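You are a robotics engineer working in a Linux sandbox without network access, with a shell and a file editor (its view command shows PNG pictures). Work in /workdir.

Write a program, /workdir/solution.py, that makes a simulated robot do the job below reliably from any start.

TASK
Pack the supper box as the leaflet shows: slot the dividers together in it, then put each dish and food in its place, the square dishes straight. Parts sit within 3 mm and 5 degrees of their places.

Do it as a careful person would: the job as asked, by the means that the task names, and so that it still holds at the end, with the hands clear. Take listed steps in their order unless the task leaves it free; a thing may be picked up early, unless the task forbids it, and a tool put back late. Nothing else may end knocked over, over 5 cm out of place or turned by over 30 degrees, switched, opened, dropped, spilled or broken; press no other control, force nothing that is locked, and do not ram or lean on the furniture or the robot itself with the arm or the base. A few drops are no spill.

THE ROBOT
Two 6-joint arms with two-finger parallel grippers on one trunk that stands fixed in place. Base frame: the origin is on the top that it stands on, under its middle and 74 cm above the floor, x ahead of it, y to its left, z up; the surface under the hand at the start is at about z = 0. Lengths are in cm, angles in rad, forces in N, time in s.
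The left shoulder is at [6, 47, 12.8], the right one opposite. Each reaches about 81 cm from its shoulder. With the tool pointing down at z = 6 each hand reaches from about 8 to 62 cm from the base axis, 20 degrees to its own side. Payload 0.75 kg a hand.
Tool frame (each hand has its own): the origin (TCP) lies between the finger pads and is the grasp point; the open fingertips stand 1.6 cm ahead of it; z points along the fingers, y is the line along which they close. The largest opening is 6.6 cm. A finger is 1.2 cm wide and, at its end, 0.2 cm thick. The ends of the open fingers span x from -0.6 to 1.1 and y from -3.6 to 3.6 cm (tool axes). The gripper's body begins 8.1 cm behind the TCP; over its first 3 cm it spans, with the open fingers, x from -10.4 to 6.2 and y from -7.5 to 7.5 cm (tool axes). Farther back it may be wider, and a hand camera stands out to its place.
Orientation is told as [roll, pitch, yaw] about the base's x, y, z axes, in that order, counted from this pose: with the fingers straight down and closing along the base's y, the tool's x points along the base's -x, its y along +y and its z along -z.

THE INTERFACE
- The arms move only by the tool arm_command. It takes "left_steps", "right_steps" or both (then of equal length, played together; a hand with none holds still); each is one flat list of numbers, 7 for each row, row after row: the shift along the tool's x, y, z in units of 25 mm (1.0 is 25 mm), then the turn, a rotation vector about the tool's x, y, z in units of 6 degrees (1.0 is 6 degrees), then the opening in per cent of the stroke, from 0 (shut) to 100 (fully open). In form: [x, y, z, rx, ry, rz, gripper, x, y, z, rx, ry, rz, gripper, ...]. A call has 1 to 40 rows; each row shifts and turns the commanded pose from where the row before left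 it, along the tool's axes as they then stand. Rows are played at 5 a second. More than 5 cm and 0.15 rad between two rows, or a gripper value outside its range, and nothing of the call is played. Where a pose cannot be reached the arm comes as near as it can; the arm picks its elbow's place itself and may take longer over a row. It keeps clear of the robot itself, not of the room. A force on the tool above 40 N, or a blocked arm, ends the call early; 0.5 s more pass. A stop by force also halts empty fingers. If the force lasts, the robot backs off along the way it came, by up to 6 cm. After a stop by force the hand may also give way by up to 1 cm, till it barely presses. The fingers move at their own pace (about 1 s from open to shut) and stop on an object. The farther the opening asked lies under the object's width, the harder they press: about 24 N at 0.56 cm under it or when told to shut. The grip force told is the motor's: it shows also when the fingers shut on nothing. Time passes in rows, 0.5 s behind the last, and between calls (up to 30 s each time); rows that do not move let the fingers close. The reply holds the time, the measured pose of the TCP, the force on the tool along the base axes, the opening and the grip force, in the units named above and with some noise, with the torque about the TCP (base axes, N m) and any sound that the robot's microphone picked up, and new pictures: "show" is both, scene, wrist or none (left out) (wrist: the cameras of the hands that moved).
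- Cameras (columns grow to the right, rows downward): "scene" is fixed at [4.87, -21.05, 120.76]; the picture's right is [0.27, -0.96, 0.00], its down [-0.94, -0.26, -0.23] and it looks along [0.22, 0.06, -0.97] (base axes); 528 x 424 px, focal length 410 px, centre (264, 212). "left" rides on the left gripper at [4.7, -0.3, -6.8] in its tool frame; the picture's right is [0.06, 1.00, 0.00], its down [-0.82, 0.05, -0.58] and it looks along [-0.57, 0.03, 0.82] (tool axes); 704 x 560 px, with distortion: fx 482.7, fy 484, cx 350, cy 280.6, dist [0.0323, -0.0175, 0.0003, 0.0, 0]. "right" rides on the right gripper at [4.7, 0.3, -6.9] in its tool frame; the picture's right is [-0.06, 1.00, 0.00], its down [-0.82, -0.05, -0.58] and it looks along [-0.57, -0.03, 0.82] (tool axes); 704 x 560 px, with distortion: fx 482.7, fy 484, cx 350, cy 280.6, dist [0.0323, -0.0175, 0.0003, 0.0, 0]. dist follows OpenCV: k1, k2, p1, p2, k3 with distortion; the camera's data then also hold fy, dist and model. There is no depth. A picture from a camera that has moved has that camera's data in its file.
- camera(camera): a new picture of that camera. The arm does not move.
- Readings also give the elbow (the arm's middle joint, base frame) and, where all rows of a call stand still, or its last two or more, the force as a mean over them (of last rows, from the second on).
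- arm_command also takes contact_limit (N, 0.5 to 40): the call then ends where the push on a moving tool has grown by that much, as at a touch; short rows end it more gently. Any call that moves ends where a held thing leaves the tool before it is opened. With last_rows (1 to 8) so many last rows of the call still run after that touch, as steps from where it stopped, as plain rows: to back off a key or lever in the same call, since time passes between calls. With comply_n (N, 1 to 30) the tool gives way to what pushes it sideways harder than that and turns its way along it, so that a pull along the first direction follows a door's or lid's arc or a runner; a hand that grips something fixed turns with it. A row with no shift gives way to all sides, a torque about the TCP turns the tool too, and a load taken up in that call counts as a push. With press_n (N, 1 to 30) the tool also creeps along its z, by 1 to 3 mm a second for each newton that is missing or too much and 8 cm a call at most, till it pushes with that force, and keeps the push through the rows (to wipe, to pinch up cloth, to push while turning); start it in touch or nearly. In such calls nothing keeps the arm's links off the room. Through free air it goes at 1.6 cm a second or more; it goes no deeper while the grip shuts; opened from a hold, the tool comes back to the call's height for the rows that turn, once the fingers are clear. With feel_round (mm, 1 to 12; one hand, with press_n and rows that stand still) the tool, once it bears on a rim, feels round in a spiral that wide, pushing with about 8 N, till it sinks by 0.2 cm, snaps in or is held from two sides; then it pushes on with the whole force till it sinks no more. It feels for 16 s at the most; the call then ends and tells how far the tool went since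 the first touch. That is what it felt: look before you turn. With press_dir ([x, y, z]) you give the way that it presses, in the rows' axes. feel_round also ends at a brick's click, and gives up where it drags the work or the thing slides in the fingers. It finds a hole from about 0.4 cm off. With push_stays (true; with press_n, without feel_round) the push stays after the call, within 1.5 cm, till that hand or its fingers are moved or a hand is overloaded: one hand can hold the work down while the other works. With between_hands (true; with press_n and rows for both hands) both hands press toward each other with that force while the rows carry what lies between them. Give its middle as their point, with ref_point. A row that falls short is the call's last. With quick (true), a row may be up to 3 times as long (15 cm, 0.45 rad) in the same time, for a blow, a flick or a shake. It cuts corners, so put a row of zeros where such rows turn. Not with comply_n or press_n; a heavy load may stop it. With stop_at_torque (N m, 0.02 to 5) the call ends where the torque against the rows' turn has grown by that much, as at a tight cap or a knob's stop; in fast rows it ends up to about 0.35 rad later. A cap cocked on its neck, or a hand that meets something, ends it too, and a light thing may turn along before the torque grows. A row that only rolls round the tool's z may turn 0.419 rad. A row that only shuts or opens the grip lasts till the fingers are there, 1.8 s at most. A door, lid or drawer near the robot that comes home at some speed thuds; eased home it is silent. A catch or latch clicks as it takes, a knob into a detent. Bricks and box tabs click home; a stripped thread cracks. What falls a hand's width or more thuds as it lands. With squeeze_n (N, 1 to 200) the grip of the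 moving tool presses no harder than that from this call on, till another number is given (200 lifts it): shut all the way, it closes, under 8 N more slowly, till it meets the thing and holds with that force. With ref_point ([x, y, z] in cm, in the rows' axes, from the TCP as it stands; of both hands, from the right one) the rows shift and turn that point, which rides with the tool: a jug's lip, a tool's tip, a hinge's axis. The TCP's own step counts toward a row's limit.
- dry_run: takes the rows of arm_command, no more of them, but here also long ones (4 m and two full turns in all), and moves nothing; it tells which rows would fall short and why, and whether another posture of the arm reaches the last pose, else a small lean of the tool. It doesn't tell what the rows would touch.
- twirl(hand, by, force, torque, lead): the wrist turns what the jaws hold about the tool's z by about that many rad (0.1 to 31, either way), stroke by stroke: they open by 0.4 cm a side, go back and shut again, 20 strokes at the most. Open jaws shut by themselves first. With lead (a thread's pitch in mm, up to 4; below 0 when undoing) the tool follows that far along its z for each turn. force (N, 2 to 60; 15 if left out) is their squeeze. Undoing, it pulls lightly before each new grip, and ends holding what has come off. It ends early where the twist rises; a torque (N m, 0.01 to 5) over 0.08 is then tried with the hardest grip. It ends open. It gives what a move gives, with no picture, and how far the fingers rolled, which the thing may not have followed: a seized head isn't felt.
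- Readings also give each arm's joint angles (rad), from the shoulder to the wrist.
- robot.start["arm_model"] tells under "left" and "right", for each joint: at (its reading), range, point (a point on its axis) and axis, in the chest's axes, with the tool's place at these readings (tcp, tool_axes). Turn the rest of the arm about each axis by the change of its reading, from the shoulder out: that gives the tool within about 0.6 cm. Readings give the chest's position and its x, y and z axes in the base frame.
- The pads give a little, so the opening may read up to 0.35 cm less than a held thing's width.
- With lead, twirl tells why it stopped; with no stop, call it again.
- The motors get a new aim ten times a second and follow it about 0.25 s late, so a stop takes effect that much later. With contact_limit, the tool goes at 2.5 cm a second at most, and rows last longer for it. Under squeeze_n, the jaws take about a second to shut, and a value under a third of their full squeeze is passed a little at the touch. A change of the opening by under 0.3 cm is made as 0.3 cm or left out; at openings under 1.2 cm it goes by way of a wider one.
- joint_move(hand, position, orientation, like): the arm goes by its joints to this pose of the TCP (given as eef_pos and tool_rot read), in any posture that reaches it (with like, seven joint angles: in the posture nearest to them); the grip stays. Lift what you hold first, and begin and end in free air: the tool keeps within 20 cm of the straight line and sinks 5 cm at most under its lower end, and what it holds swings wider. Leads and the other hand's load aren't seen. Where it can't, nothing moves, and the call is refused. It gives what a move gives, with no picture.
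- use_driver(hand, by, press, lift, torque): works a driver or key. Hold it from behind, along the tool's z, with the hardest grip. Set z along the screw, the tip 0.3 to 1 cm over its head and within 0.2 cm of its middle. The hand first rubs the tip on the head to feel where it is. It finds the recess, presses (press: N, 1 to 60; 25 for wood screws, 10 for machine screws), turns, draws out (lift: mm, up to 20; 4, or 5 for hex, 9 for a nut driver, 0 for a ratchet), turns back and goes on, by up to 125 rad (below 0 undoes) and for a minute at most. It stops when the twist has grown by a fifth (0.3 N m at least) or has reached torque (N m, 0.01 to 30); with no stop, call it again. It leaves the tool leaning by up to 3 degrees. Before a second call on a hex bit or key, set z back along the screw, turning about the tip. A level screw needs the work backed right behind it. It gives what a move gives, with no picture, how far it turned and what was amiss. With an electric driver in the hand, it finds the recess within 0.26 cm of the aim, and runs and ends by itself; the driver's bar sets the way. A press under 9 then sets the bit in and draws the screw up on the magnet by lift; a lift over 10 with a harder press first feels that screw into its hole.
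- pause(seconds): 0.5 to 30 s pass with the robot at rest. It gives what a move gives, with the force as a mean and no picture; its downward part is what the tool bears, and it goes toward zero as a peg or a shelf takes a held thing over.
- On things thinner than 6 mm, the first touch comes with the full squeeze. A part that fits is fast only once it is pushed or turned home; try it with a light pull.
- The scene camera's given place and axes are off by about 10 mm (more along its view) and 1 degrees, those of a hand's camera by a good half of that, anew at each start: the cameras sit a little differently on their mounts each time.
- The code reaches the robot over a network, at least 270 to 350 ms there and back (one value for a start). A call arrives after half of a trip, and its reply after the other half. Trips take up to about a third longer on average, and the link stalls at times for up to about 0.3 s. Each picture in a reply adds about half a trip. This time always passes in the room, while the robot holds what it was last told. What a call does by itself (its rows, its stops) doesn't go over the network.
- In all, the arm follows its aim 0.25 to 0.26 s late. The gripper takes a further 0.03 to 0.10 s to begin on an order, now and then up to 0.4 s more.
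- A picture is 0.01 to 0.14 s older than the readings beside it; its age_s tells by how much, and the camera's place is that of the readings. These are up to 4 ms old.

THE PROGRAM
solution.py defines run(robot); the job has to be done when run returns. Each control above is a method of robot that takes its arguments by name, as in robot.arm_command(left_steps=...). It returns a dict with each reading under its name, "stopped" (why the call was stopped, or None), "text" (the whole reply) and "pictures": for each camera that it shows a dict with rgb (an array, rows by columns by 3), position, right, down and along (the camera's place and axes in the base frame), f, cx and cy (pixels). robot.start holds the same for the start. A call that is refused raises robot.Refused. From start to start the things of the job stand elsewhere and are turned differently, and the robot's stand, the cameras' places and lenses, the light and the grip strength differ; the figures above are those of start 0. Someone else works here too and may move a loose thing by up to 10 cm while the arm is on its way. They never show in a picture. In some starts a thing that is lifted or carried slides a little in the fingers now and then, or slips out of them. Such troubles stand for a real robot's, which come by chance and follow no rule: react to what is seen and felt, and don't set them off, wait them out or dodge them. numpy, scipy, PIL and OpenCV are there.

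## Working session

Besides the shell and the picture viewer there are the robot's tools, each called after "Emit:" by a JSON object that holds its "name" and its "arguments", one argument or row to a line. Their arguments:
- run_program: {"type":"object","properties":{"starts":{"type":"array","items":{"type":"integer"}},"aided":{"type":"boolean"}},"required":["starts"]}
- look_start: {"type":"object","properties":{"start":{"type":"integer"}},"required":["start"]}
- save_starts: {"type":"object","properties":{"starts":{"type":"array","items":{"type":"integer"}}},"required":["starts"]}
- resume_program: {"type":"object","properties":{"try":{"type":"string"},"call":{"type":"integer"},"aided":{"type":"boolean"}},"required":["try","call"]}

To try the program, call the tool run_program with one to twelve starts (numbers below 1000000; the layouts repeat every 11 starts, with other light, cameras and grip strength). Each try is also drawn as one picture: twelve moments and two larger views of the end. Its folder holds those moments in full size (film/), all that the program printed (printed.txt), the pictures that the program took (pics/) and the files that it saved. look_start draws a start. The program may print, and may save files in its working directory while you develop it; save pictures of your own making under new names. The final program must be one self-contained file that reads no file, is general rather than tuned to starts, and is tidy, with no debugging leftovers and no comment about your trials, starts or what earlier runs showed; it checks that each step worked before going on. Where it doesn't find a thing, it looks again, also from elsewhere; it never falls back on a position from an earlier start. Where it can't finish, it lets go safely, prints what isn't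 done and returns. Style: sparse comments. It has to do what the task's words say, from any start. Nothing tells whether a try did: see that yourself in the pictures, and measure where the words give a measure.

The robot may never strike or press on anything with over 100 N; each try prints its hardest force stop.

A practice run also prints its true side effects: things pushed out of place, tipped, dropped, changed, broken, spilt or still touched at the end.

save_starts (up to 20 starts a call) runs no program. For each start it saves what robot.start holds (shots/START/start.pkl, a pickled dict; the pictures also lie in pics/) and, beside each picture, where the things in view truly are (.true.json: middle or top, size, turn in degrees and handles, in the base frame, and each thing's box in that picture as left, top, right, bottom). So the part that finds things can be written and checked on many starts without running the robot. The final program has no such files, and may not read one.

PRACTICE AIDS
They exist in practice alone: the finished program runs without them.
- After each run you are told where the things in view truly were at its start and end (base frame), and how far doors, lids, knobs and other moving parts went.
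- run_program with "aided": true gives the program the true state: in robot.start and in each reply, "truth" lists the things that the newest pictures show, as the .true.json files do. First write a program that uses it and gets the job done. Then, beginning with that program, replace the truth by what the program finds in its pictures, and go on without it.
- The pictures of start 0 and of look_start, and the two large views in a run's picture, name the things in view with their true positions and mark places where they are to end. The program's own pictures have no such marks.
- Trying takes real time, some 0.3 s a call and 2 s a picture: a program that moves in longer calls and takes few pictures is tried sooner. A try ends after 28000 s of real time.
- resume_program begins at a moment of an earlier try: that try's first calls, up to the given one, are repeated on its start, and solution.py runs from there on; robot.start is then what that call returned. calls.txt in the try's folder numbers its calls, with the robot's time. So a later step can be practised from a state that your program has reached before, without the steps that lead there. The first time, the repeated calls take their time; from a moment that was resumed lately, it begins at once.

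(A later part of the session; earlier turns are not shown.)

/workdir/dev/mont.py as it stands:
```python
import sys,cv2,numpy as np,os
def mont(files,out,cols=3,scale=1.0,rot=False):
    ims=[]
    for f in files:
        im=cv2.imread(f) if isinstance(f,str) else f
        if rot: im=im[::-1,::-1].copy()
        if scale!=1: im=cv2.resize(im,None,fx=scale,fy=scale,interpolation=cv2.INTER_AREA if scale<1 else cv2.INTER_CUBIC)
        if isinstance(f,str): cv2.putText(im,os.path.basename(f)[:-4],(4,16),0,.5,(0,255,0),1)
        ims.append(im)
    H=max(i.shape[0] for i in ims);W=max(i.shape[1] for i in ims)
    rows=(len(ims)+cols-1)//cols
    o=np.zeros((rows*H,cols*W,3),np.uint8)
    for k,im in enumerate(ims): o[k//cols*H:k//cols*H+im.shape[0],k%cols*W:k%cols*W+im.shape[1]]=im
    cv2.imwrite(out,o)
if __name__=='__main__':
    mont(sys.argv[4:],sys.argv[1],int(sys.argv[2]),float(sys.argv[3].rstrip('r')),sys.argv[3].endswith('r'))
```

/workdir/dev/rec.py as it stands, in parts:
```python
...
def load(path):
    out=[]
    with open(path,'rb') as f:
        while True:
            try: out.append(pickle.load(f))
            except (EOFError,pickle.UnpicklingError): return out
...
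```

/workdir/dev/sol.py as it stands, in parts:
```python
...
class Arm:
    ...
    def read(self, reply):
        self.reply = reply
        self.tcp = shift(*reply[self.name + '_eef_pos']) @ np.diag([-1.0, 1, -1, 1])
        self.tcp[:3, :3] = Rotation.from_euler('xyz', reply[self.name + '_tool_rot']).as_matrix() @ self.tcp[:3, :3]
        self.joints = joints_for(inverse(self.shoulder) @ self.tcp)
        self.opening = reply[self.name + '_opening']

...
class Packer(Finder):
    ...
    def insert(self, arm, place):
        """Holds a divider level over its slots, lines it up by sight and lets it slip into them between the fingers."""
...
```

Emit:
{"name": "run_program", "arguments": {
  "starts": [66,67,68,69,70,71,72,73,74,75,76],
  "aided": true
}}

```text
start 66: the program ran to its end; ended at 983 s after 391 calls; force stops 0; side effects: none; picture: runs/052_start66/film.png
truly, at the start (base frame, cm): lacquer supper box middle [37.7, -15.2, 2.2], turned -67.0 degrees; long divider middle [43.4, 18.2, 2.4], turned -99.0 degrees; short divider middle [34.5, 19.6, 2.4], turned -99.0 degrees; short divider middle [38.9, 18.9, 2.4], turned -99.0 degrees; little blue bowl middle [11.2, 3.5, 1.3], turned -157.0 degrees; square white dish middle [3.3, 16.6, 0.9], turned 41.0 degrees; square green dish middle [17.5, 17.6, 0.9], turned -172.0 degrees; simmered radish round middle [49.9, -35.9, 1.6], turned -104.0 degrees; grilled salmon piece middle [47.9, -42.1, 1.2], turned 10.0 degrees; rolled omelette slice middle [29.3, -63.6, 1.2], turned 0.0 degrees; moulded rice cake middle [20.5, -58.0, 1.9], turned 84.0 degrees; lidded soy pot middle [35.1, -45.0, 3.7], turned 158.0 degrees; pink bean sweet middle [42.5, -61.2, 1.6], turned -164.0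 degrees; pickled plums jar middle [68.9, 44.0, 4.3], turned -78.0 degrees; divider rack middle [38.9, 18.9, 0.8], turned -99.0 degrees; rice seasoning jar middle [67.7, 35.0, 4.8], turned -96.0 degrees
truly, at the end (base frame, cm): lacquer supper box middle [37.7, -15.2, 2.2], turned -67.0 degrees; long divider middle [37.7, -15.2, 2.4], turned 113.0 degrees; short divider middle [39.4, -19.4, 2.4], turned 23.0 degrees; short divider middle [35.9, -11.0, 2.4], turned -157.0 degrees; little blue bowl middle [11.1, 3.4, 1.3], turned -158.0 degrees; square white dish middle [3.3, 16.6, 0.9], turned 41.0 degrees; square green dish middle [17.5, 17.6, 0.9], turned -172.0 degrees; simmered radish round middle [49.9, -35.9, 1.6], turned -104.0 degrees; grilled salmon piece middle [47.9, -42.1, 1.2], turned 10.0 degrees; rolled omelette slice middle [29.3, -63.6, 1.2], turned 0.0 degrees; moulded rice cake middle [20.5, -58.0, 1.9], turned 84.0 degrees; lidded soy pot middle [35.1, -45.0, 3.7], turned 158.0 degrees; pink bean sweet middle [42.5, -61.2, 1.6], turned -164.0 degrees; divider rack middle [39.0, 18.9, 0.8], turned -99.0 degrees; food board middle [32.4, -46.0, 0.6], turned -90.0 degrees; leaflet middle [65.6, -13.1, 13.3], turned -90.0 degrees

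start 67: the program ran to its end; ended at 1001 s after 381 calls; force stops 0; side effects: none; picture: runs/052_start67/film.png
truly, at the start (base frame, cm): lacquer supper box middle [41.9, 1.3, 2.2], turned 91.0 degrees; long divider middle [49.5, 31.8, 2.4], turned -110.0 degrees; short divider middle [41.0, 34.9, 2.4], turned -110.0 degrees; short divider middle [45.3, 33.3, 2.4], turned -110.0 degrees; little blue bowl middle [24.4, 20.2, 1.3], turned 7.0 degrees; square white dish middle [11.6, 18.5, 0.9], turned 17.0 degrees; square green dish middle [19.0, 37.7, 0.9], turned -124.0 degrees; simmered radish round middle [41.7, -46.1, 1.6], turned 33.0 degrees; grilled salmon piece middle [26.3, -26.1, 1.2], turned 135.0 degrees; rolled omelette slice middle [49.4, -29.5, 1.2], turned -7.0 degrees; moulded rice cake middle [25.2, -42.6, 1.9], turned -141.0 degrees; lidded soy pot middle [33.3, -21.4, 3.7], turned 54.0 degrees; pink bean sweet middle [24.8, -34.1, 1.6], turned 8.0 degrees; food board middle [37.4, -31.0, 0.6], turned -90.0 degrees; divider rack middle [45.3, 33.3, 0.8], turned -110.0 degrees; leaflet middle [67.0, 5.3, 13.3], turned -91.0 degrees
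truly, at the end (base frame, cm): lacquer supper box middle [41.9, 1.4, 2.2], turned 91.0 degrees; long divider middle [41.9, 1.4, 2.4], turned -89.0 degrees; short divider middle [42.0, -3.1, 2.4], turned -179.0 degrees; short divider middle [41.8, 5.9, 2.4], turned -179.0 degrees; little blue bowl middle [24.4, 20.2, 1.3], turned 7.0 degrees; square white dish middle [11.6, 18.5, 0.9], turned 17.0 degrees; square green dish middle [19.0, 37.7, 0.9], turned -124.0 degrees; simmered radish round middle [41.7, -46.1, 1.6], turned 33.0 degrees; grilled salmon piece middle [26.3, -26.1, 1.2], turned 135.0 degrees; rolled omelette slice middle [49.4, -29.5, 1.2], turned -7.0 degrees; moulded rice cake middle [25.2, -42.6, 1.9], turned -141.0 degrees; lidded soy pot middle [35.6, -29.8, 3.7], turned 48.0 degrees; pink bean sweet middle [24.8, -34.1, 1.6], turned 8.0 degrees; food board middle [37.4, -31.0, 0.6], turned -90.0 degrees; leaflet middle [67.0, 5.3, 13.3], turned -91.0 degrees; divider rack middle [45.3, 33.3, 0.8], turned -110.0 degrees

start 68: the program ran to its end; ended at 1176 s after 494 calls; force stops 0; side effects: none; picture: runs/052_start68/film.png
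truly, at the start (base frame, cm): lacquer supper box middle [26.3, -14.7, 2.2], turned 177.0 degrees; long divider middle [47.5, 14.8, 2.4], turned -109.0 degrees; short divider middle [39.0, 17.7, 2.4], turned -109.0 degrees; short divider middle [43.3, 16.2, 2.4], turned -109.0 degrees; little blue bowl middle [12.7, 27.1, 1.3], turned -144.0 degrees; square white dish middle [28.1, 7.2, 0.9], turned 108.0 degrees; square green dish middle [12.4, 6.3, 0.9], turned 88.0 degrees; simmered radish round middle [20.9, -49.3, 1.6], turned -160.0 degrees; grilled salmon piece middle [49.4, -37.3, 1.2], turned 175.0 degrees; rolled omelette slice middle [45.2, -27.6, 1.2], turned -174.0 degrees; moulded rice cake middle [44.9, -55.5, 1.9], turned -159.0 degrees; lidded soy pot middle [25.7, -60.6, 1.9], turned 0.0 degrees; pink bean sweet middle [15.8, -36.0, 1.6], turned -152.0 degrees; food board middle [33.2, -44.8, 0.6], turned -91.0 degrees; pickled plums jar middle [68.9, 44.0, 4.3], turned -78.0 degrees; rice seasoning jar middle [67.7, 35.0, 4.8], turned -96.0 degrees
truly, at the end (base frame, cm): lacquer supper box middle [26.3, -14.7, 2.2], turned 177.0 degrees; long divider middle [26.3, -14.7, 2.4], turned 177.0 degrees; short divider middle [21.8, -14.4, 2.4], turned 87.0 degrees; short divider middle [30.9, -14.9, 2.4], turned 87.0 degrees; little blue bowl middle [12.7, 27.1, 1.3], turned -144.0 degrees; square white dish middle [28.0, 7.3, 0.9], turned 109.0 degrees; square green dish middle [12.4, 6.3, 0.9], turned 88.0 degrees; simmered radish round middle [20.9, -49.3, 1.6], turned -160.0 degrees; grilled salmon piece middle [49.4, -37.3, 1.2], turned 175.0 degrees; rolled omelette slice middle [45.2, -27.6, 1.2], turned -174.0 degrees; moulded rice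 cake middle [44.9, -55.5, 1.9], turned -159.0 degrees; pink bean sweet middle [15.8, -36.0, 1.6], turned -152.0 degrees; food board middle [33.2, -44.8, 0.6], turned -91.0 degrees; leaflet middle [65.2, -13.3, 13.3], turned -93.0 degrees; divider rack middle [43.3, 16.2, 0.8], turned -109.0 degrees

start 69: the program ran to its end; ended at 2084 s after 765 calls; force stops 0; side effects: none; picture: runs/052_start69/film.png
truly, at the start (base frame, cm): lacquer supper box middle [26.9, -14.2, 2.2], turned 161.0 degrees; long divider middle [52.1, 16.0, 2.4], turned -96.0 degrees; short divider middle [43.2, 17.0, 2.4], turned -96.0 degrees; short divider middle [47.6, 16.5, 2.4], turned -96.0 degrees; little blue bowl middle [50.7, -5.7, 1.3], turned -124.0 degrees; square white dish middle [14.9, 10.7, 0.9], turned 180.0 degrees; square green dish middle [21.4, 32.7, 0.9], turned -134.0 degrees; simmered radish round middle [58.8, -54.8, 1.7], turned -72.0 degrees; grilled salmon piece middle [36.2, -46.2, 2.4], turned -37.0 degrees; rolled omelette slice middle [47.4, -63.1, 1.2], turned 33.0 degrees; moulded rice cake middle [24.6, -35.6, 1.9], turned 7.0 degrees; lidded soy pot middle [52.6, -33.9, 1.9], turned -73.0 degrees; pink bean sweet middle [48.5, -50.8, 2.8], turned 169.0 degrees; food board middle [43.5, -49.1, 0.6], turned -71.0 degrees; divider rack middle [47.6, 16.5, 0.8], turned -96.0 degrees; pickled plums jar middle [73.9, 44.0, 4.3], turned -78.0 degrees
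truly, at the end (base frame, cm): lacquer supper box middle [23.2, -18.7, 2.2], turned 155.0 degrees; long divider middle [23.2, -18.7, 2.4], turned -25.0 degrees; short divider middle [19.1, -16.7, 2.4], turned -115.0 degrees; short divider middle [27.3, -20.6, 2.4], turned -115.0 degrees; little blue bowl middle [50.7, -5.7, 1.3], turned -124.0 degrees; square white dish middle [14.9, 10.7, 0.9], turned 180.0 degrees; square green dish middle [21.4, 32.7, 0.9], turned -134.0 degrees; simmered radish round middle [58.8, -54.8, 1.7], turned -72.0 degrees; grilled salmon piece middle [36.2, -46.2, 2.4], turned -37.0 degrees; rolled omelette slice middle [47.4, -63.1, 1.2], turned 33.0 degrees; moulded rice cake middle [24.6, -35.6, 1.9], turned 7.0 degrees; lidded soy pot middle [52.6, -33.9, 1.9], turned -73.0 degrees; pink bean sweet middle [48.5, -50.8, 2.8], turned 169.0 degrees; divider rack middle [47.8, 16.4, 0.8], turned -97.0 degrees

start 70: the program ran to its end; ended at 1371 s after 570 calls; force stops 1, the hardest at 40 N; side effects: sb short1 is still touched; picture: runs/052_start70/film.png
truly, at the start (base frame, cm): lacquer supper box middle [27.1, -10.3, 2.2], turned 160.0 degrees; long divider middle [47.2, 20.6, 2.4], turned -92.0 degrees; short divider middle [38.2, 21.0, 2.4], turned -92.0 degrees; short divider middle [42.7, 20.8, 2.4], turned -92.0 degrees; little blue bowl middle [25.8, 11.0, 1.3], turned 110.0 degrees; square white dish middle [31.2, 27.2, 0.9], turned 177.0 degrees; square green dish middle [14.3, 31.2, 0.9], turned 169.0 degrees; simmered radish round middle [16.0, -37.5, 1.6], turned -15.0 degrees; grilled salmon piece middle [36.8, -41.4, 2.4], turned -146.0 degrees; rolled omelette slice middle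 [35.3, -58.1, 1.2], turned -173.0 degrees; moulded rice cake middle [42.7, -50.0, 2.6], turned -168.0 degrees; lidded soy pot middle [44.9, -36.1, 2.5], turned 78.0 degrees; pink bean sweet middle [18.4, -29.4, 1.6], turned 50.0 degrees; food board middle [32.4, -41.0, 0.6], turned -90.0 degrees; divider rack middle [42.7, 20.8, 0.8], turned -92.0 degrees; leaflet middle [60.7, -11.7, 13.3], turned -86.0 degrees
truly, at the end (base frame, cm): lacquer supper box middle [27.0, -5.7, 2.2], turned 176.0 degrees; long divider middle [27.0, -5.6, 2.4], turned 176.0 degrees; short divider middle [31.6, -6.0, 2.4], turned -94.0 degrees; short divider middle [22.3, 3.5, 22.1], turned -84.0 degrees; little blue bowl middle [25.8, 11.1, 1.3], turned 108.0 degrees; square white dish middle [31.2, 27.2, 0.9], turned 177.0 degrees; square green dish middle [14.3, 31.2, 0.9], turned 169.0 degrees; simmered radish round middle [16.0, -37.5, 1.6], turned -15.0 degrees; grilled salmon piece middle [36.8, -41.4, 2.4], turned -146.0 degrees; rolled omelette slice middle [35.3, -58.1, 1.2], turned -173.0 degrees; moulded rice cake middle [42.7, -50.0, 2.6], turned -168.0 degrees; lidded soy pot middle [44.9, -36.1, 2.5], turned 78.0 degrees; pink bean sweet middle [18.4, -29.4, 1.6], turned 50.0 degrees; divider rack middle [42.6, 20.8, 0.8], turned -92.0 degrees; leaflet middle [60.7, -11.7, 13.3], turned -86.0 degrees
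CRASH

start 71: the program ran to its end; ended at 1066 s after 460 calls; force stops 0; side effects: none; picture: runs/052_start71/film.png
truly, at the start (base frame, cm): lacquer supper box middle [30.0, -14.3, 2.2], turned -84.0 degrees; long divider middle [37.5, 15.8, 2.4], turned -107.0 degrees; short divider middle [28.9, 18.4, 2.4], turned -107.0 degrees; short divider middle [33.2, 17.1, 2.4], turned -107.0 degrees; little blue bowl middle [8.8, 6.1, 1.3], turned -67.0 degrees; square white dish middle [55.8, 8.6, 0.9], turned 78.0 degrees; square green dish middle [16.2, 19.7, 0.9], turned 14.0 degrees; simmered radish round middle [29.7, -62.3, 1.6], turned -46.0 degrees; grilled salmon piece middle [46.3, -20.6, 1.2], turned -51.0 degrees; rolled omelette slice middle [18.2, -33.1, 1.2], turned 30.0 degrees; moulded rice cake middle [45.9, -27.7, 1.9], turned 77.0 degrees; lidded soy pot middle [45.3, -36.4, 2.5], turned 134.0 degrees; pink bean sweet middle [18.7, -41.4, 1.6], turned -163.0 degrees; food board middle [32.4, -46.0, 0.6], turned -90.0 degrees; divider rack middle [33.2, 17.1, 0.8], turned -107.0 degrees; leaflet middle [63.4, -20.8, 13.3], turned -95.0 degrees
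truly, at the end (base frame, cm): lacquer supper box middle [30.0, -14.3, 2.2], turned -84.0 degrees; long divider middle [30.0, -14.3, 2.4], turned -84.0 degrees; short divider middle [30.5, -18.8, 2.4], turned -174.0 degrees; short divider middle [29.5, -9.8, 2.5], turned 7.0 degrees; little blue bowl middle [8.8, 6.1, 1.3], turned -67.0 degrees; square white dish middle [55.8, 8.6, 0.9], turned 78.0 degrees; square green dish middle [16.2, 19.7, 0.9], turned 14.0 degrees; simmered radish round middle [29.7, -62.3, 1.6], turned -46.0 degrees; grilled salmon piece middle [46.3, -20.6, 1.2], turned -51.0 degrees; rolled omelette slice middle [18.2, -33.1, 1.2], turned 30.0 degrees; moulded rice cake middle [45.9, -27.7, 1.9], turned 77.0 degrees; lidded soy pot middle [45.3, -36.4, 2.5], turned 134.0 degrees; divider rack middle [33.0, 17.2, 0.8], turned -107.0 degrees; pickled plums jar middle [68.9, 44.0, 4.3], turned -78.0 degrees

start 72: the program ran to its end; ended at 1448 s after 597 calls; force stops 0; side effects: sb short1 is still touched; picture: runs/052_start72/film.png
truly, at the start (base frame, cm): lacquer supper box middle [35.4, -6.4, 2.2], turned -82.0 degrees; long divider middle [52.1, 21.4, 2.4], turned -80.0 degrees; short divider middle [43.3, 19.9, 2.4], turned -80.0 degrees; short divider middle [47.7, 20.6, 2.4], turned -80.0 degrees; little blue bowl middle [44.4, 36.0, 1.3], turned 21.0 degrees; square white dish middle [19.6, 14.8, 0.9], turned -82.0 degrees; square green dish middle [19.6, 33.4, 0.9], turned 29.0 degrees; simmered radish round middle [40.1, -56.7, 1.6], turned 143.0 degrees; grilled salmon piece middle [55.6, -14.4, 1.2], turned -62.0 degrees; rolled omelette slice middle [42.9, -30.6, 2.4], turned 16.0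 degrees; moulded rice cake middle [21.5, -28.3, 1.9], turned 13.0 degrees; lidded soy pot middle [24.8, -51.3, 2.5], turned 36.0 degrees; pink bean sweet middle [50.0, -28.9, 1.6], turned 44.0 degrees; divider rack middle [47.7, 20.6, 0.8], turned -80.0 degrees; food board middle [37.4, -41.0, 0.6], turned -90.0 degrees; leaflet middle [70.2, -14.3, 13.3], turned -89.0 degrees
truly, at the end (base frame, cm): lacquer supper box middle [30.1, 3.7, 3.2], turned -93.0 degrees; long divider middle [30.1, 3.7, 3.4], turned -93.0 degrees; short divider middle [29.8, -0.9, 3.4], turned 177.0 degrees; short divider middle [28.8, 8.7, 9.2], turned 176.0 degrees; little blue bowl middle [44.4, 36.0, 1.3], turned 21.0 degrees; square white dish middle [19.6, 14.8, 0.9], turned -82.0 degrees; square green dish middle [19.6, 33.4, 0.9], turned 29.0 degrees; simmered radish round middle [40.1, -56.7, 1.6], turned 143.0 degrees; grilled salmon piece middle [55.6, -14.4, 1.2], turned -62.0 degrees; rolled omelette slice middle [42.9, -30.6, 2.4], turned 16.0 degrees; moulded rice cake middle [21.5, -28.3, 1.9], turned 13.0 degrees; lidded soy pot middle [24.8, -51.3, 2.5], turned 36.0 degrees; pink bean sweet middle [50.0, -28.9, 1.6], turned 44.0 degrees; divider rack middle [47.8, 20.7, 0.8], turned -80.0 degrees; leaflet middle [70.2, -14.3, 13.3], turned -89.0 degrees; food board middle [37.4, -41.0, 0.6], turned -90.0 degrees

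start 73: the program ran to its end; ended at 1602 s after 651 calls; force stops 0; side effects: none; picture: runs/052_start73/film.png
truly, at the start (base frame, cm): lacquer supper box middle [27.9, -10.2, 2.2], turned 74.0 degrees; long divider middle [50.3, 25.3, 2.4], turned -87.0 degrees; short divider middle [41.3, 24.8, 2.4], turned -87.0 degrees; short divider middle [45.8, 25.0, 2.4], turned -87.0 degrees; little blue bowl middle [50.1, -12.8, 1.3], turned -24.0 degrees; square white dish middle [67.9, 17.5, 0.9], turned 19.0 degrees; square green dish middle [14.1, 22.5, 0.9], turned 81.0 degrees; simmered radish round middle [26.1, -32.9, 1.6], turned -70.0 degrees; grilled salmon piece middle [54.5, -28.5, 1.2], turned 172.0 degrees; rolled omelette slice middle [33.8, -52.1, 2.4], turned 4.0 degrees; moulded rice cake middle [25.0, -51.9, 1.9], turned 127.0 degrees; lidded soy pot middle [51.4, -45.7, 2.5], turned -42.0 degrees; pink bean sweet middle [49.1, -36.5, 1.6], turned 12.0 degrees; food board middle [37.4, -41.0, 0.6], turned -90.0 degrees; divider rack middle [45.8, 25.0, 0.8], turned -87.0 degrees; leaflet middle [68.1, -11.1, 13.3], turned -89.0 degrees
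truly, at the end (base frame, cm): lacquer supper box middle [27.8, -10.3, 2.2], turned 75.0 degrees; long divider middle [27.8, -10.3, 2.4], turned -105.0 degrees; short divider middle [26.5, -14.7, 2.4], turned -15.0 degrees; short divider middle [29.0, -5.9, 2.4], turned 165.0 degrees; little blue bowl middle [50.1, -12.8, 1.3], turned -24.0 degrees; square white dish middle [67.9, 17.5, 0.9], turned 19.0 degrees; square green dish middle [14.1, 22.5, 0.9], turned 81.0 degrees; simmered radish round middle [26.1, -32.9, 1.6], turned -70.0 degrees; grilled salmon piece middle [54.5, -28.5, 1.2], turned 172.0 degrees; rolled omelette slice middle [33.8, -52.1, 2.4], turned 4.0 degrees; moulded rice cake middle [25.0, -51.9, 1.9], turned 127.0 degrees; lidded soy pot middle [51.4, -45.7, 2.5], turned -42.0 degrees; pink bean sweet middle [49.1, -36.5, 1.6], turned 12.0 degrees; divider rack middle [46.4, 25.0, 0.8], turned -87.0 degrees

start 74: the program ran to its end; ended at 1084 s after 442 calls; force stops 0; side effects: none; picture: runs/052_start74/film.png
truly, at the start (base frame, cm): lacquer supper box middle [23.1, 7.2, 2.2], turned -7.0 degrees; long divider middle [51.1, 29.6, 2.4], turned -89.0 degrees; short divider middle [42.1, 29.5, 2.4], turned -89.0 degrees; short divider middle [46.6, 29.6, 2.4], turned -89.0 degrees; little blue bowl middle [30.1, 25.1, 1.3], turned 2.0 degrees; square white dish middle [15.8, 30.5, 0.9], turned -146.0 degrees; square green dish middle [23.5, 40.2, 0.9], turned -71.0 degrees; simmered radish round middle [45.3, -29.5, 1.6], turned 108.0 degrees; grilled salmon piece middle [49.0, -6.1, 1.2], turned -166.0 degrees; rolled omelette slice middle [20.4, -15.7, 1.2], turned -51.0 degrees; moulded rice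 cake middle [39.8, -17.9, 3.1], turned 25.0 degrees; lidded soy pot middle [38.7, -28.6, 3.7], turned 100.0 degrees; pink bean sweet middle [20.0, -36.3, 1.6], turned -29.0 degrees; divider rack middle [46.6, 29.6, 0.8], turned -89.0 degrees; food board middle [32.4, -26.0, 0.6], turned -90.0 degrees; leaflet middle [66.0, 7.0, 13.3], turned -90.0 degrees
truly, at the end (base frame, cm): lacquer supper box middle [23.0, 7.1, 2.2], turned -7.0 degrees; long divider middle [23.0, 7.2, 2.4], turned 173.0 degrees; short divider middle [18.5, 7.7, 2.4], turned 83.0 degrees; short divider middle [27.5, 6.6, 2.4], turned -97.0 degrees; little blue bowl middle [30.1, 25.1, 1.3], turned 2.0 degrees; square white dish middle [15.8, 30.5, 0.9], turned -146.0 degrees; square green dish middle [23.5, 40.2, 0.9], turned -71.0 degrees; simmered radish round middle [45.3, -29.5, 1.6], turned 108.0 degrees; grilled salmon piece middle [49.0, -6.1, 1.2], turned -166.0 degrees; rolled omelette slice middle [20.4, -15.7, 1.2], turned -51.0 degrees; moulded rice cake middle [39.8, -17.9, 3.1], turned 25.0 degrees; lidded soy pot middle [38.7, -28.6, 3.7], turned 100.0 degrees; pink bean sweet middle [20.0, -36.3, 1.6], turned -29.0 degrees; divider rack middle [46.4, 29.6, 0.8], turned -89.0 degrees; leaflet middle [66.0, 7.0, 13.3], turned -90.0 degrees; food board middle [32.4, -26.0, 0.6], turned -90.0 degrees

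start 75: the program ran to its end; ended at 1028 s after 416 calls; force stops 0; side effects: none; picture: runs/052_start75/film.png
truly, at the start (base frame, cm): lacquer supper box middle [38.1, 1.9, 2.2], turned -177.0 degrees; long divider middle [53.2, 34.9, 2.4], turned -86.0 degrees; short divider middle [44.3, 34.4, 2.4], turned -86.0 degrees; short divider middle [48.7, 34.6, 2.4], turned -86.0 degrees; little blue bowl middle [28.6, 18.2, 1.3], turned -42.0 degrees; square white dish middle [22.9, 30.3, 0.9], turned -29.0 degrees; square green dish middle [25.0, 46.6, 0.9], turned -127.0 degrees; simmered radish round middle [23.9, -37.1, 1.6], turned -108.0 degrees; grilled salmon piece middle [49.9, -16.1, 1.2], turned -88.0 degrees; rolled omelette slice middle [33.9, -19.6, 2.1], turned 43.0 degrees; moulded rice cake middle [42.9, -25.1, 3.1], turned 123.0 degrees; lidded soy pot middle [52.4, -29.3, 2.5], turned -108.0 degrees; pink bean sweet middle [31.3, -45.0, 2.8], turned -31.0 degrees; food board middle [37.4, -33.1, 0.6], turned -91.0 degrees; divider rack middle [48.7, 34.6, 0.8], turned -86.0 degrees; leaflet middle [68.2, 0.2, 13.3], turned -94.0 degrees
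truly, at the end (base frame, cm): lacquer supper box middle [38.1, 1.9, 2.2], turned -177.0 degrees; long divider middle [38.1, 1.9, 2.4], turned -177.0 degrees; short divider middle [42.7, 2.2, 2.4], turned 93.0 degrees; short divider middle [33.6, 1.7, 2.4], turned 93.0 degrees; little blue bowl middle [28.6, 18.2, 1.3], turned -42.0 degrees; square white dish middle [22.9, 30.3, 0.9], turned -29.0 degrees; square green dish middle [25.0, 46.6, 0.9], turned -127.0 degrees; simmered radish round middle [23.9, -37.1, 1.6], turned -108.0 degrees; grilled salmon piece middle [49.9, -16.1, 1.2], turned -88.0 degrees; rolled omelette slice middle [33.9, -19.6, 2.1], turned 43.0 degrees; moulded rice cake middle [42.9, -25.1, 3.1], turned 123.0 degrees; lidded soy pot middle [52.4, -29.3, 2.5], turned -108.0 degrees; pink bean sweet middle [31.3, -45.0, 2.8], turned -31.0 degrees; divider rack middle [49.1, 34.6, 0.8], turned -87.0 degrees; leaflet middle [68.2, 0.2, 13.3], turned -94.0 degrees; food board middle [37.4, -33.1, 0.6], turned -91.0 degrees

start 76: the program ran to its end; ended at 1075 s after 434 calls; force stops 0; side effects: none; picture: runs/052_start76/film.png
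truly, at the start (base frame, cm): lacquer supper box middle [31.5, -14.6, 2.2], turned -32.0 degrees; long divider middle [43.3, 16.6, 2.4], turned -105.0 degrees; short divider middle [34.6, 18.9, 2.4], turned -105.0 degrees; short divider middle [38.9, 17.7, 2.4], turned -105.0 degrees; little blue bowl middle [20.8, 6.9, 1.3], turned 92.0 degrees; square white dish middle [14.1, 25.8, 0.9], turned 133.0 degrees; square green dish middle [61.6, 13.2, 0.9], turned 110.0 degrees; simmered radish round middle [53.8, -39.3, 1.6], turned 3.0 degrees; grilled salmon piece middle [53.1, -19.1, 1.2], turned 175.0 degrees; rolled omelette slice middle [24.3, -34.1, 1.2], turned 177.0 degrees; moulded rice cake middle [29.8, -49.8, 3.1], turned -72.0 degrees; lidded soy pot middle [37.6, -45.6, 3.7], turned -126.0 degrees; pink bean sweet middle [23.8, -41.0, 1.6], turned -24.0 degrees; food board middle [38.0, -47.0, 0.6], turned -90.0 degrees; divider rack middle [38.9, 17.7, 0.8], turned -105.0 degrees; leaflet middle [67.9, -17.7, 13.3], turned -87.0 degrees
truly, at the end (base frame, cm): lacquer supper box middle [26.2, -14.9, 2.2], turned -33.0 degrees; long divider middle [26.2, -14.9, 2.4], turned 147.0 degrees; short divider middle [30.0, -17.3, 2.4], turned 57.0 degrees; short divider middle [22.4, -12.4, 2.4], turned 57.0 degrees; little blue bowl middle [20.2, 6.8, 1.3], turned 91.0 degrees; square white dish middle [14.1, 25.8, 0.9], turned 133.0 degrees; square green dish middle [61.6, 13.2, 0.9], turned 110.0 degrees; simmered radish round middle [53.8, -39.3, 1.6], turned 3.0 degrees; grilled salmon piece middle [53.1, -19.1, 1.2], turned 175.0 degrees; rolled omelette slice middle [24.3, -34.1, 1.2], turned 177.0 degrees; moulded rice cake middle [29.8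, -49.8, 3.1], turned -72.0 degrees; lidded soy pot middle [37.6, -45.6, 3.7], turned -126.0 degrees; pink bean sweet middle [23.8, -41.0, 1.6], turned -24.0 degrees; divider rack middle [39.2, 17.7, 0.8], turned -105.0 degrees
```

```bash
cd /workdir; cat > dev/boxmoves.py <<'E'
import sys,glob,numpy as np
sys.path.insert(0,'/workdir/dev')
from rec import load
for d in sorted(glob.glob('/workdir/runs/%s_*'%sys.argv[1])):
    L=load(d+'/rec.pkl'); log=open(d+'/log.txt').read().splitlines(); last=None; out=[]
    for n,r in enumerate(L):
        B=[t for t in r[2].get('truth') or [] if t['name']=='lacquer supper box']
        if B:
            b=np.r_[B[0]['centre'],B[0]['yaw']/6]
            if last is not None and np.linalg.norm(b-last)>float(sys.argv[2]):
                prev=[l for l in log if int(l.split()[0])<n and l.split()[3] not in('swing','anchor','step','trim','settle')][-1].split()
                out.append('  %d d%s after %s'%(n,np.round(b-last,1),' '.join(prev[:1]+prev[3:7])))
            last=b
    if out: print(d[-7:],*out[:7],sep='\n')
E
python3 dev/boxmoves.py 052 0.7; for s in 69 70 72 73 76; do echo == $s; grep -E " (PRINT|CRASH) " runs/052_start$s/log.txt | awk '{$2="";$3="";$4="";print}' | cut -c1-130; done
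```

```text
start69
  547 d[0.1 0.1 1.6 0.2] after 546 gripped 0.54 0.60 [-0.08
  548 d[-3.8 -4.7 -1.6 -1.2] after 547 deliver short divider right
start70
  501 d[0.2 0.5 1.7 0.2] after 500 gripped 3.48 3.60 [-0.02
  502 d[-0.2  4.1 -1.7  2.5] after 501 meeting 0.60 4.55 [
start72
  467 d[-1.1 -0.3  0.5  0.2] after 465 PRINT Packing the short
  469 d[-4.1 10.5  0.4 -2. ] after 467 meeting 5.25 1.05 [43.39
start76
  34 d[-5.3 -0.3  0.  -0.2] after 33 choose long divider 8.50
== 69
18    Packing the long divider: dropped.
63    Packing the long divider: the long divider was not found.
103    Packing the long divider: the long divider was not found.
131    Packing the long divider: the long divider was not found.
159    Packing the long divider: the long divider was not found.
199    Packing the long divider: the long divider was not found.
227    Packing the long divider: the long divider was not found.
522    Packing the short divider: dropped.
557    Packing the short divider: the box was not where it had been.
666    Packing the short divider: dropped.
== 70
18    Packing the long divider: dropped.
144    Packing the short divider: dropped.
245    Packing the short divider: the right arm was stopped (stopped in row 2 (right hand): the force on the tool passed its limit
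513    Packing the short divider: the short divider was not where it had been.
527    Packing the short divider: the short divider was not where it had been.
541    Packing the short divider: the short divider was not where it had been.
555    Packing the short divider: the short divider was not where it had been.
569    Packing the short divider: the short divider was not where it had been.
570    Traceback (most recent call last): File "/workdir/dev/harness.py", line 81, in go try: body(Packer(robot)) if body else sol
== 72
21    Packing the long divider: dropped.
169    Packing the short divider: dropped.
315    Packing the short divider: dropped.
465    Packing the short divider: the short divider is upside down.
496    Packing the short divider: the box was not where it had been.
514    Packing the short divider: the box was not where it had been.
531    Packing the short divider: the box was not found again.
548    Packing the short divider: the box was not where it had been.
565    Packing the short divider: the box was not found again.
580    Packing the short divider: the box was not where it had been.
597    Packing the short divider: the box was not found again.
== 73
18    Packing the long divider: dropped.
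148    Packing the short divider: dropped.
515    Packing the short divider: dropped.
== 76
20    Packing the long divider: dropped.
71    Packing the long divider: the box was not where it had been.
169    Packing the short divider: dropped.
313    Packing the short divider: dropped.
```

```bash
cd /workdir && ls && wc -l src/*.py && cat solution.py && cat dev/build.sh && cat dev/harness.py
```

```text
dev
pics
runs
shots
solution.py
src
start0
w
   151 src/10_geometry.py
   262 src/20_arm.py
   207 src/30_view.py
    99 src/40_box.py
   294 src/50_things.py
   189 src/60_motion.py
   292 src/70_job.py
   367 src/80_packer.py
    39 src/90_run.py
  1900 total
import sys; sys.path.insert(0,'/workdir/dev'); import harness, numpy as np
def run(robot):
    rng=np.random.default_rng(int(robot.start['pictures']['scene']['rgb'].sum())+2)
    def body(p):
        p.take_stock()
        for t in p.things[:3]: p.pack(t)
    harness.drops({k:[1,rng.uniform(.1,1)] for k in range(3)})
    harness.stocked('050'); harness.go(robot,body=body,troubles=7,calls=900)
#!/bin/sh
cd /workdir; cat src/*.py > dev/sol.py
cat >> dev/sol.py <<'F'


def note(*a):
    pass
F
"""dev wrapper: logging, overlays, checkpoints"""
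import sys,os,pickle,time,traceback,glob
sys.path.insert(0,'/workdir/dev')
import sol; from sol import *
from rec import Rec,Replay,load,unpack,End
import show
from mont import mont
np.set_printoptions(precision=2,suppress=True,linewidth=250)
NAMES={BOWL:"little blue bowl",WHITE_DISH:"square white dish",GREEN_DISH:"square green dish",RADISH:"simmered radish round",SALMON:"grilled salmon piece",OMELETTE:"rolled omelette slice",RICE:"moulded rice cake",POT:"lidded soy pot",SWEET:"pink bean sweet",LONG_DIVIDER:'long divider',SHORT_DIVIDER:'short divider'}
ARM=('errors','aim','sag','band','way','jaws','hold','width','gain')
def state(p):
    return dict(arms=[{**{k:getattr(a,k) for k in ARM},'held':a.held and p.things.index(a.held)} for a in p.arms],things=[{k:v for k,v in vars(t).items() if k in('pose','sure','tries','done')} for t in p.things],
                rest={k:v for k,v in vars(p).items() if k not in('arms','things')})
def restore(p,S):
    for a,d in zip(p.arms,S['arms']):
        for k in ARM: setattr(a,k,d.get(k,np.zeros(6)))
        a.set_errors(d['errors']); a.held=None if d['held'] is None else p.things[d['held']]
    for t,d in zip(p.things,S['things']): vars(t).update(d if isinstance(d,dict) else dict(pose=d[0],sure=d[1]))
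    vars(p).update(S['rest'])
def overlay(v,kind,pose):
    im=show.base(v); p=inverse(v.camera)@pose
    try:
        P,_,_=kind.outline(p,90); show.dots(im,project(v.lens,moved(p,P)),(255,255,0))
    except Exception: pass
    return im
class Log:
    def __init__(s,robot,base=0,pics=True):
        s.r=robot; s.f=open('log.txt','w'); s.base=base; s.p=None; s.t0=time.time(); s.k=0; s.pics=pics; os.makedirs('ov',exist_ok=True); os.makedirs('ck',exist_ok=True)
    def fmt(s,a):
        if isinstance(a,(View,Packer)): return ''
        if isinstance(a,Thing): return a.kind.name
        if isinstance(a,Kind): return a.name
        if isinstance(a,(float,np.floating)): return '%.2f'%a
        if isinstance(a,(list,tuple)): return ' '.join(s.fmt(b) for b in a)
        if isinstance(a,np.ndarray) and a.shape==(4,4): return '<%.2f %.2f %.2f y%.1f t%.1f>'%(*a[:3,3],heading(a)/DEG,lean(a)/DEG)
        if isinstance(a,np.ndarray): return ' '.join(str(a).split())
        return str(a)
    def truth(s,kind,pose):
        s.d=None; T=[t for t in s.r.last.get('truth') or [] if t['name']==NAMES.get(kind)]; B=s.r.truth.get('lacquer supper box')
        if not T or not B or s.p.box is None: return ''
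        tb=flat(*B['centre'][:2],B['yaw']*DEG); tb=tb@turn(Z,np.pi*(tb[:2,0]@s.p.box[:2,0]<0)); M=s.p.box@inverse(tb)
        t=min(T,key=lambda t:length(moved(M,np.array([t['centre']]))[0]-pose[:3,3])); tp=M@flat(*t['centre'][:2],t['yaw']*DEG,t['centre'][2]); per=kind.period/DEG
        s.d=level(pose)[:3,:3].T@(tp-pose)[:3,3]
        return ' TRUE d%s y%.1f t%d'%(s.fmt(level(pose)[:3,:3].T@(tp-pose)[:3,3]),((heading(tp)-heading(pose))/DEG+per/2)%per-per/2 if per else 0,t['tilt'])
    def __call__(s,tag,*a):
        n=s.base+s.r.n; line=s.fmt(a)
        kind=next((x for x in a if isinstance(x,Kind)),None); pose=next((x for x in a if isinstance(x,np.ndarray) and x.shape==(4,4)),None)
        views=[v for x in a for v in (x if isinstance(x,list) else [x]) if isinstance(v,View)]
        if kind and pose is not None:
            line+=s.truth(kind,pose)
            if views and s.pics: mont([show.text(overlay(v,kind,pose),'%d %s'%(n,tag)) for v in views],'ov/%03d_%s.jpg'%(n,tag),len(views))
        if tag=='step': pickle.dump(state(a[0]),open('ck/%d.pkl'%n,'wb'))
        s.f.write('%d t%.0f r%.0f %s %s\n'%(n,s.r.last['time_s'],time.time()-s.t0,tag,' '.join(line.split()))); s.f.flush()
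        if s.r.n>s.calls and tag=='step': raise Abort()
class Abort(BaseException): pass
def go(robot,resume=None,body=None,record=True,troubles=6,cheat=False,calls=1600):
    robot=Rec(robot) if record else robot; log=Log(robot,resume[1] if resume else 0); sol.note=log; log.calls=calls
    left=[troubles]
    def pr(*a):
        log('PRINT',*a); left[0]-='dropped' not in a[0]
        if left[0]<0: raise Abort()
    sol.print=pr
    init=Packer.__init__
    def hooked(p,r):
        log.p=p
        if resume:
            now=r.start; r.start=pickle.load(open('/workdir/runs/%s/start.pkl'%resume[0],'rb')); init(p,r)
            restore(p,pickle.load(open('/workdir/runs/%s/ck/%d.pkl'%resume,'rb')))
            for a in p.arms: a.read(now)
        else: init(p,r)
        pickle.dump(r.start,open('start.pkl','wb'))
    Packer.__init__=hooked
    if cheat:
        watch=Packer.watch
        def cheated(p,arm,*a):
            out=watch(p,arm,*a); pose=arm.tool()@arm.hold; log.truth(arm.held.kind,pose)
            if log.d is not None and abs(log.d[0])>.25: log('CHEAT',log.d); arm.hold=arm.hold@shift(log.d[0])
            return out
        Packer.watch=cheated
    if resume: Packer.take_stock=lambda p:None
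    try: body(Packer(robot)) if body else sol.run(robot)
    except Abort: log('ABORT')
    except Exception: log('CRASH',traceback.format_exc()); print('CRASH')
    finally: Packer.__init__=init
def auto(robot,cands):
    for name,n in cands:
        r=load('/workdir/runs/%s/rec.pkl'%name); base=int(open('/workdir/runs/%s/log.txt'%name).readline().split()[0]) if 'calibrated' not in open('/workdir/runs/%s/log.txt'%name).read() else 0
        if n-base<len(r) and all(np.abs(np.subtract(r[n-base][2][h+'_eef_pos'],robot.start[h+'_eef_pos'])).max()<.5 for h in('left','right')): return name,n
    raise SystemExit('no match')
def stocked(batch):
    """replaces take_stock by what an earlier batch found on the same start"""
    def take_stock(p):
        mine=p.arms[0].robot.start['pictures']['scene']['rgb'].astype(float)
        d=min(glob.glob('/workdir/runs/%s_*'%batch),key=lambda d:np.abs(pickle.load(open(d+'/start.pkl','rb'))['pictures']['scene']['rgb']-mine).mean())
        S=pickle.load(open(d+'/ck/%d.pkl'%min(int(os.path.basename(f)[:-4]) for f in glob.glob(d+'/ck/*.pkl')),'rb'))
        for a,s in zip(p.arms,S['arms']): a.set_errors(s['errors']); a.gain=s['gain']
        for t,s in zip(p.things,S['things']): vars(t).update(s)
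        vars(p).update(S['rest']); sol.note('calibrated',p.box)
    Packer.take_stock=take_stock
def dropper(robot,which,call,part,after=None):
    """dev only: lets the thing fall in the call-th long move after it was gripped"""
    follow=Arm.follow; count=[0]
    def hooked(arm,path,pace=3.5,learn=0.0):
        p=sol.note.p
        if count[0]>=0 and arm.held is p.things[which] and length((arm.tool(path[-1])-arm.tool())[:3,3])>4:
            count[0]+=1
            if count[0]>call:
                count[0]=-1; P=np.vstack([arm.joints,*path]); s=np.r_[0,np.cumsum(length(np.diff(P,axis=0)))]; t=part*s[-1]
                follow(arm,[*P[1:][s[1:]<t],np.array([np.interp(t,s,c) for c in P.T])],pace); sol.note('DROP',arm.load())
                jaws=arm.jaws; arm.set_jaws(min(arm.width+2,6.6)); arm.jaws=jaws; raise Trouble('dropped')
        follow(arm,path,pace,learn)
    Arm.follow=hooked
def drops(plan):
    """dev only: plan maps a thing's number to [long moves before the fall, part of that move]"""
    follow=Arm.follow
    def hooked(arm,path,pace=3.5,learn=0.0):
        p=sol.note.p; k=p.things.index(arm.held) if arm.held else None
        if k in plan and length((arm.tool(path[-1])-arm.tool())[:3,3])>4:
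            plan[k][0]-=1
            if plan[k][0]<0:
                P=np.vstack([arm.joints,*path]); s=np.r_[0,np.cumsum(length(np.diff(P,axis=0)))]; t=plan.pop(k)[1]*s[-1]
                follow(arm,[*P[1:][s[1:]<t],np.array([np.interp(t,s,c) for c in P.T])],pace); sol.note('DROP',p.things[k],arm.load())
                jaws=arm.jaws; arm.set_jaws(min(arm.width+2,6.6)); arm.jaws=jaws; raise Trouble('dropped')
        follow(arm,path,pace,learn)
    Arm.follow=hooked
```

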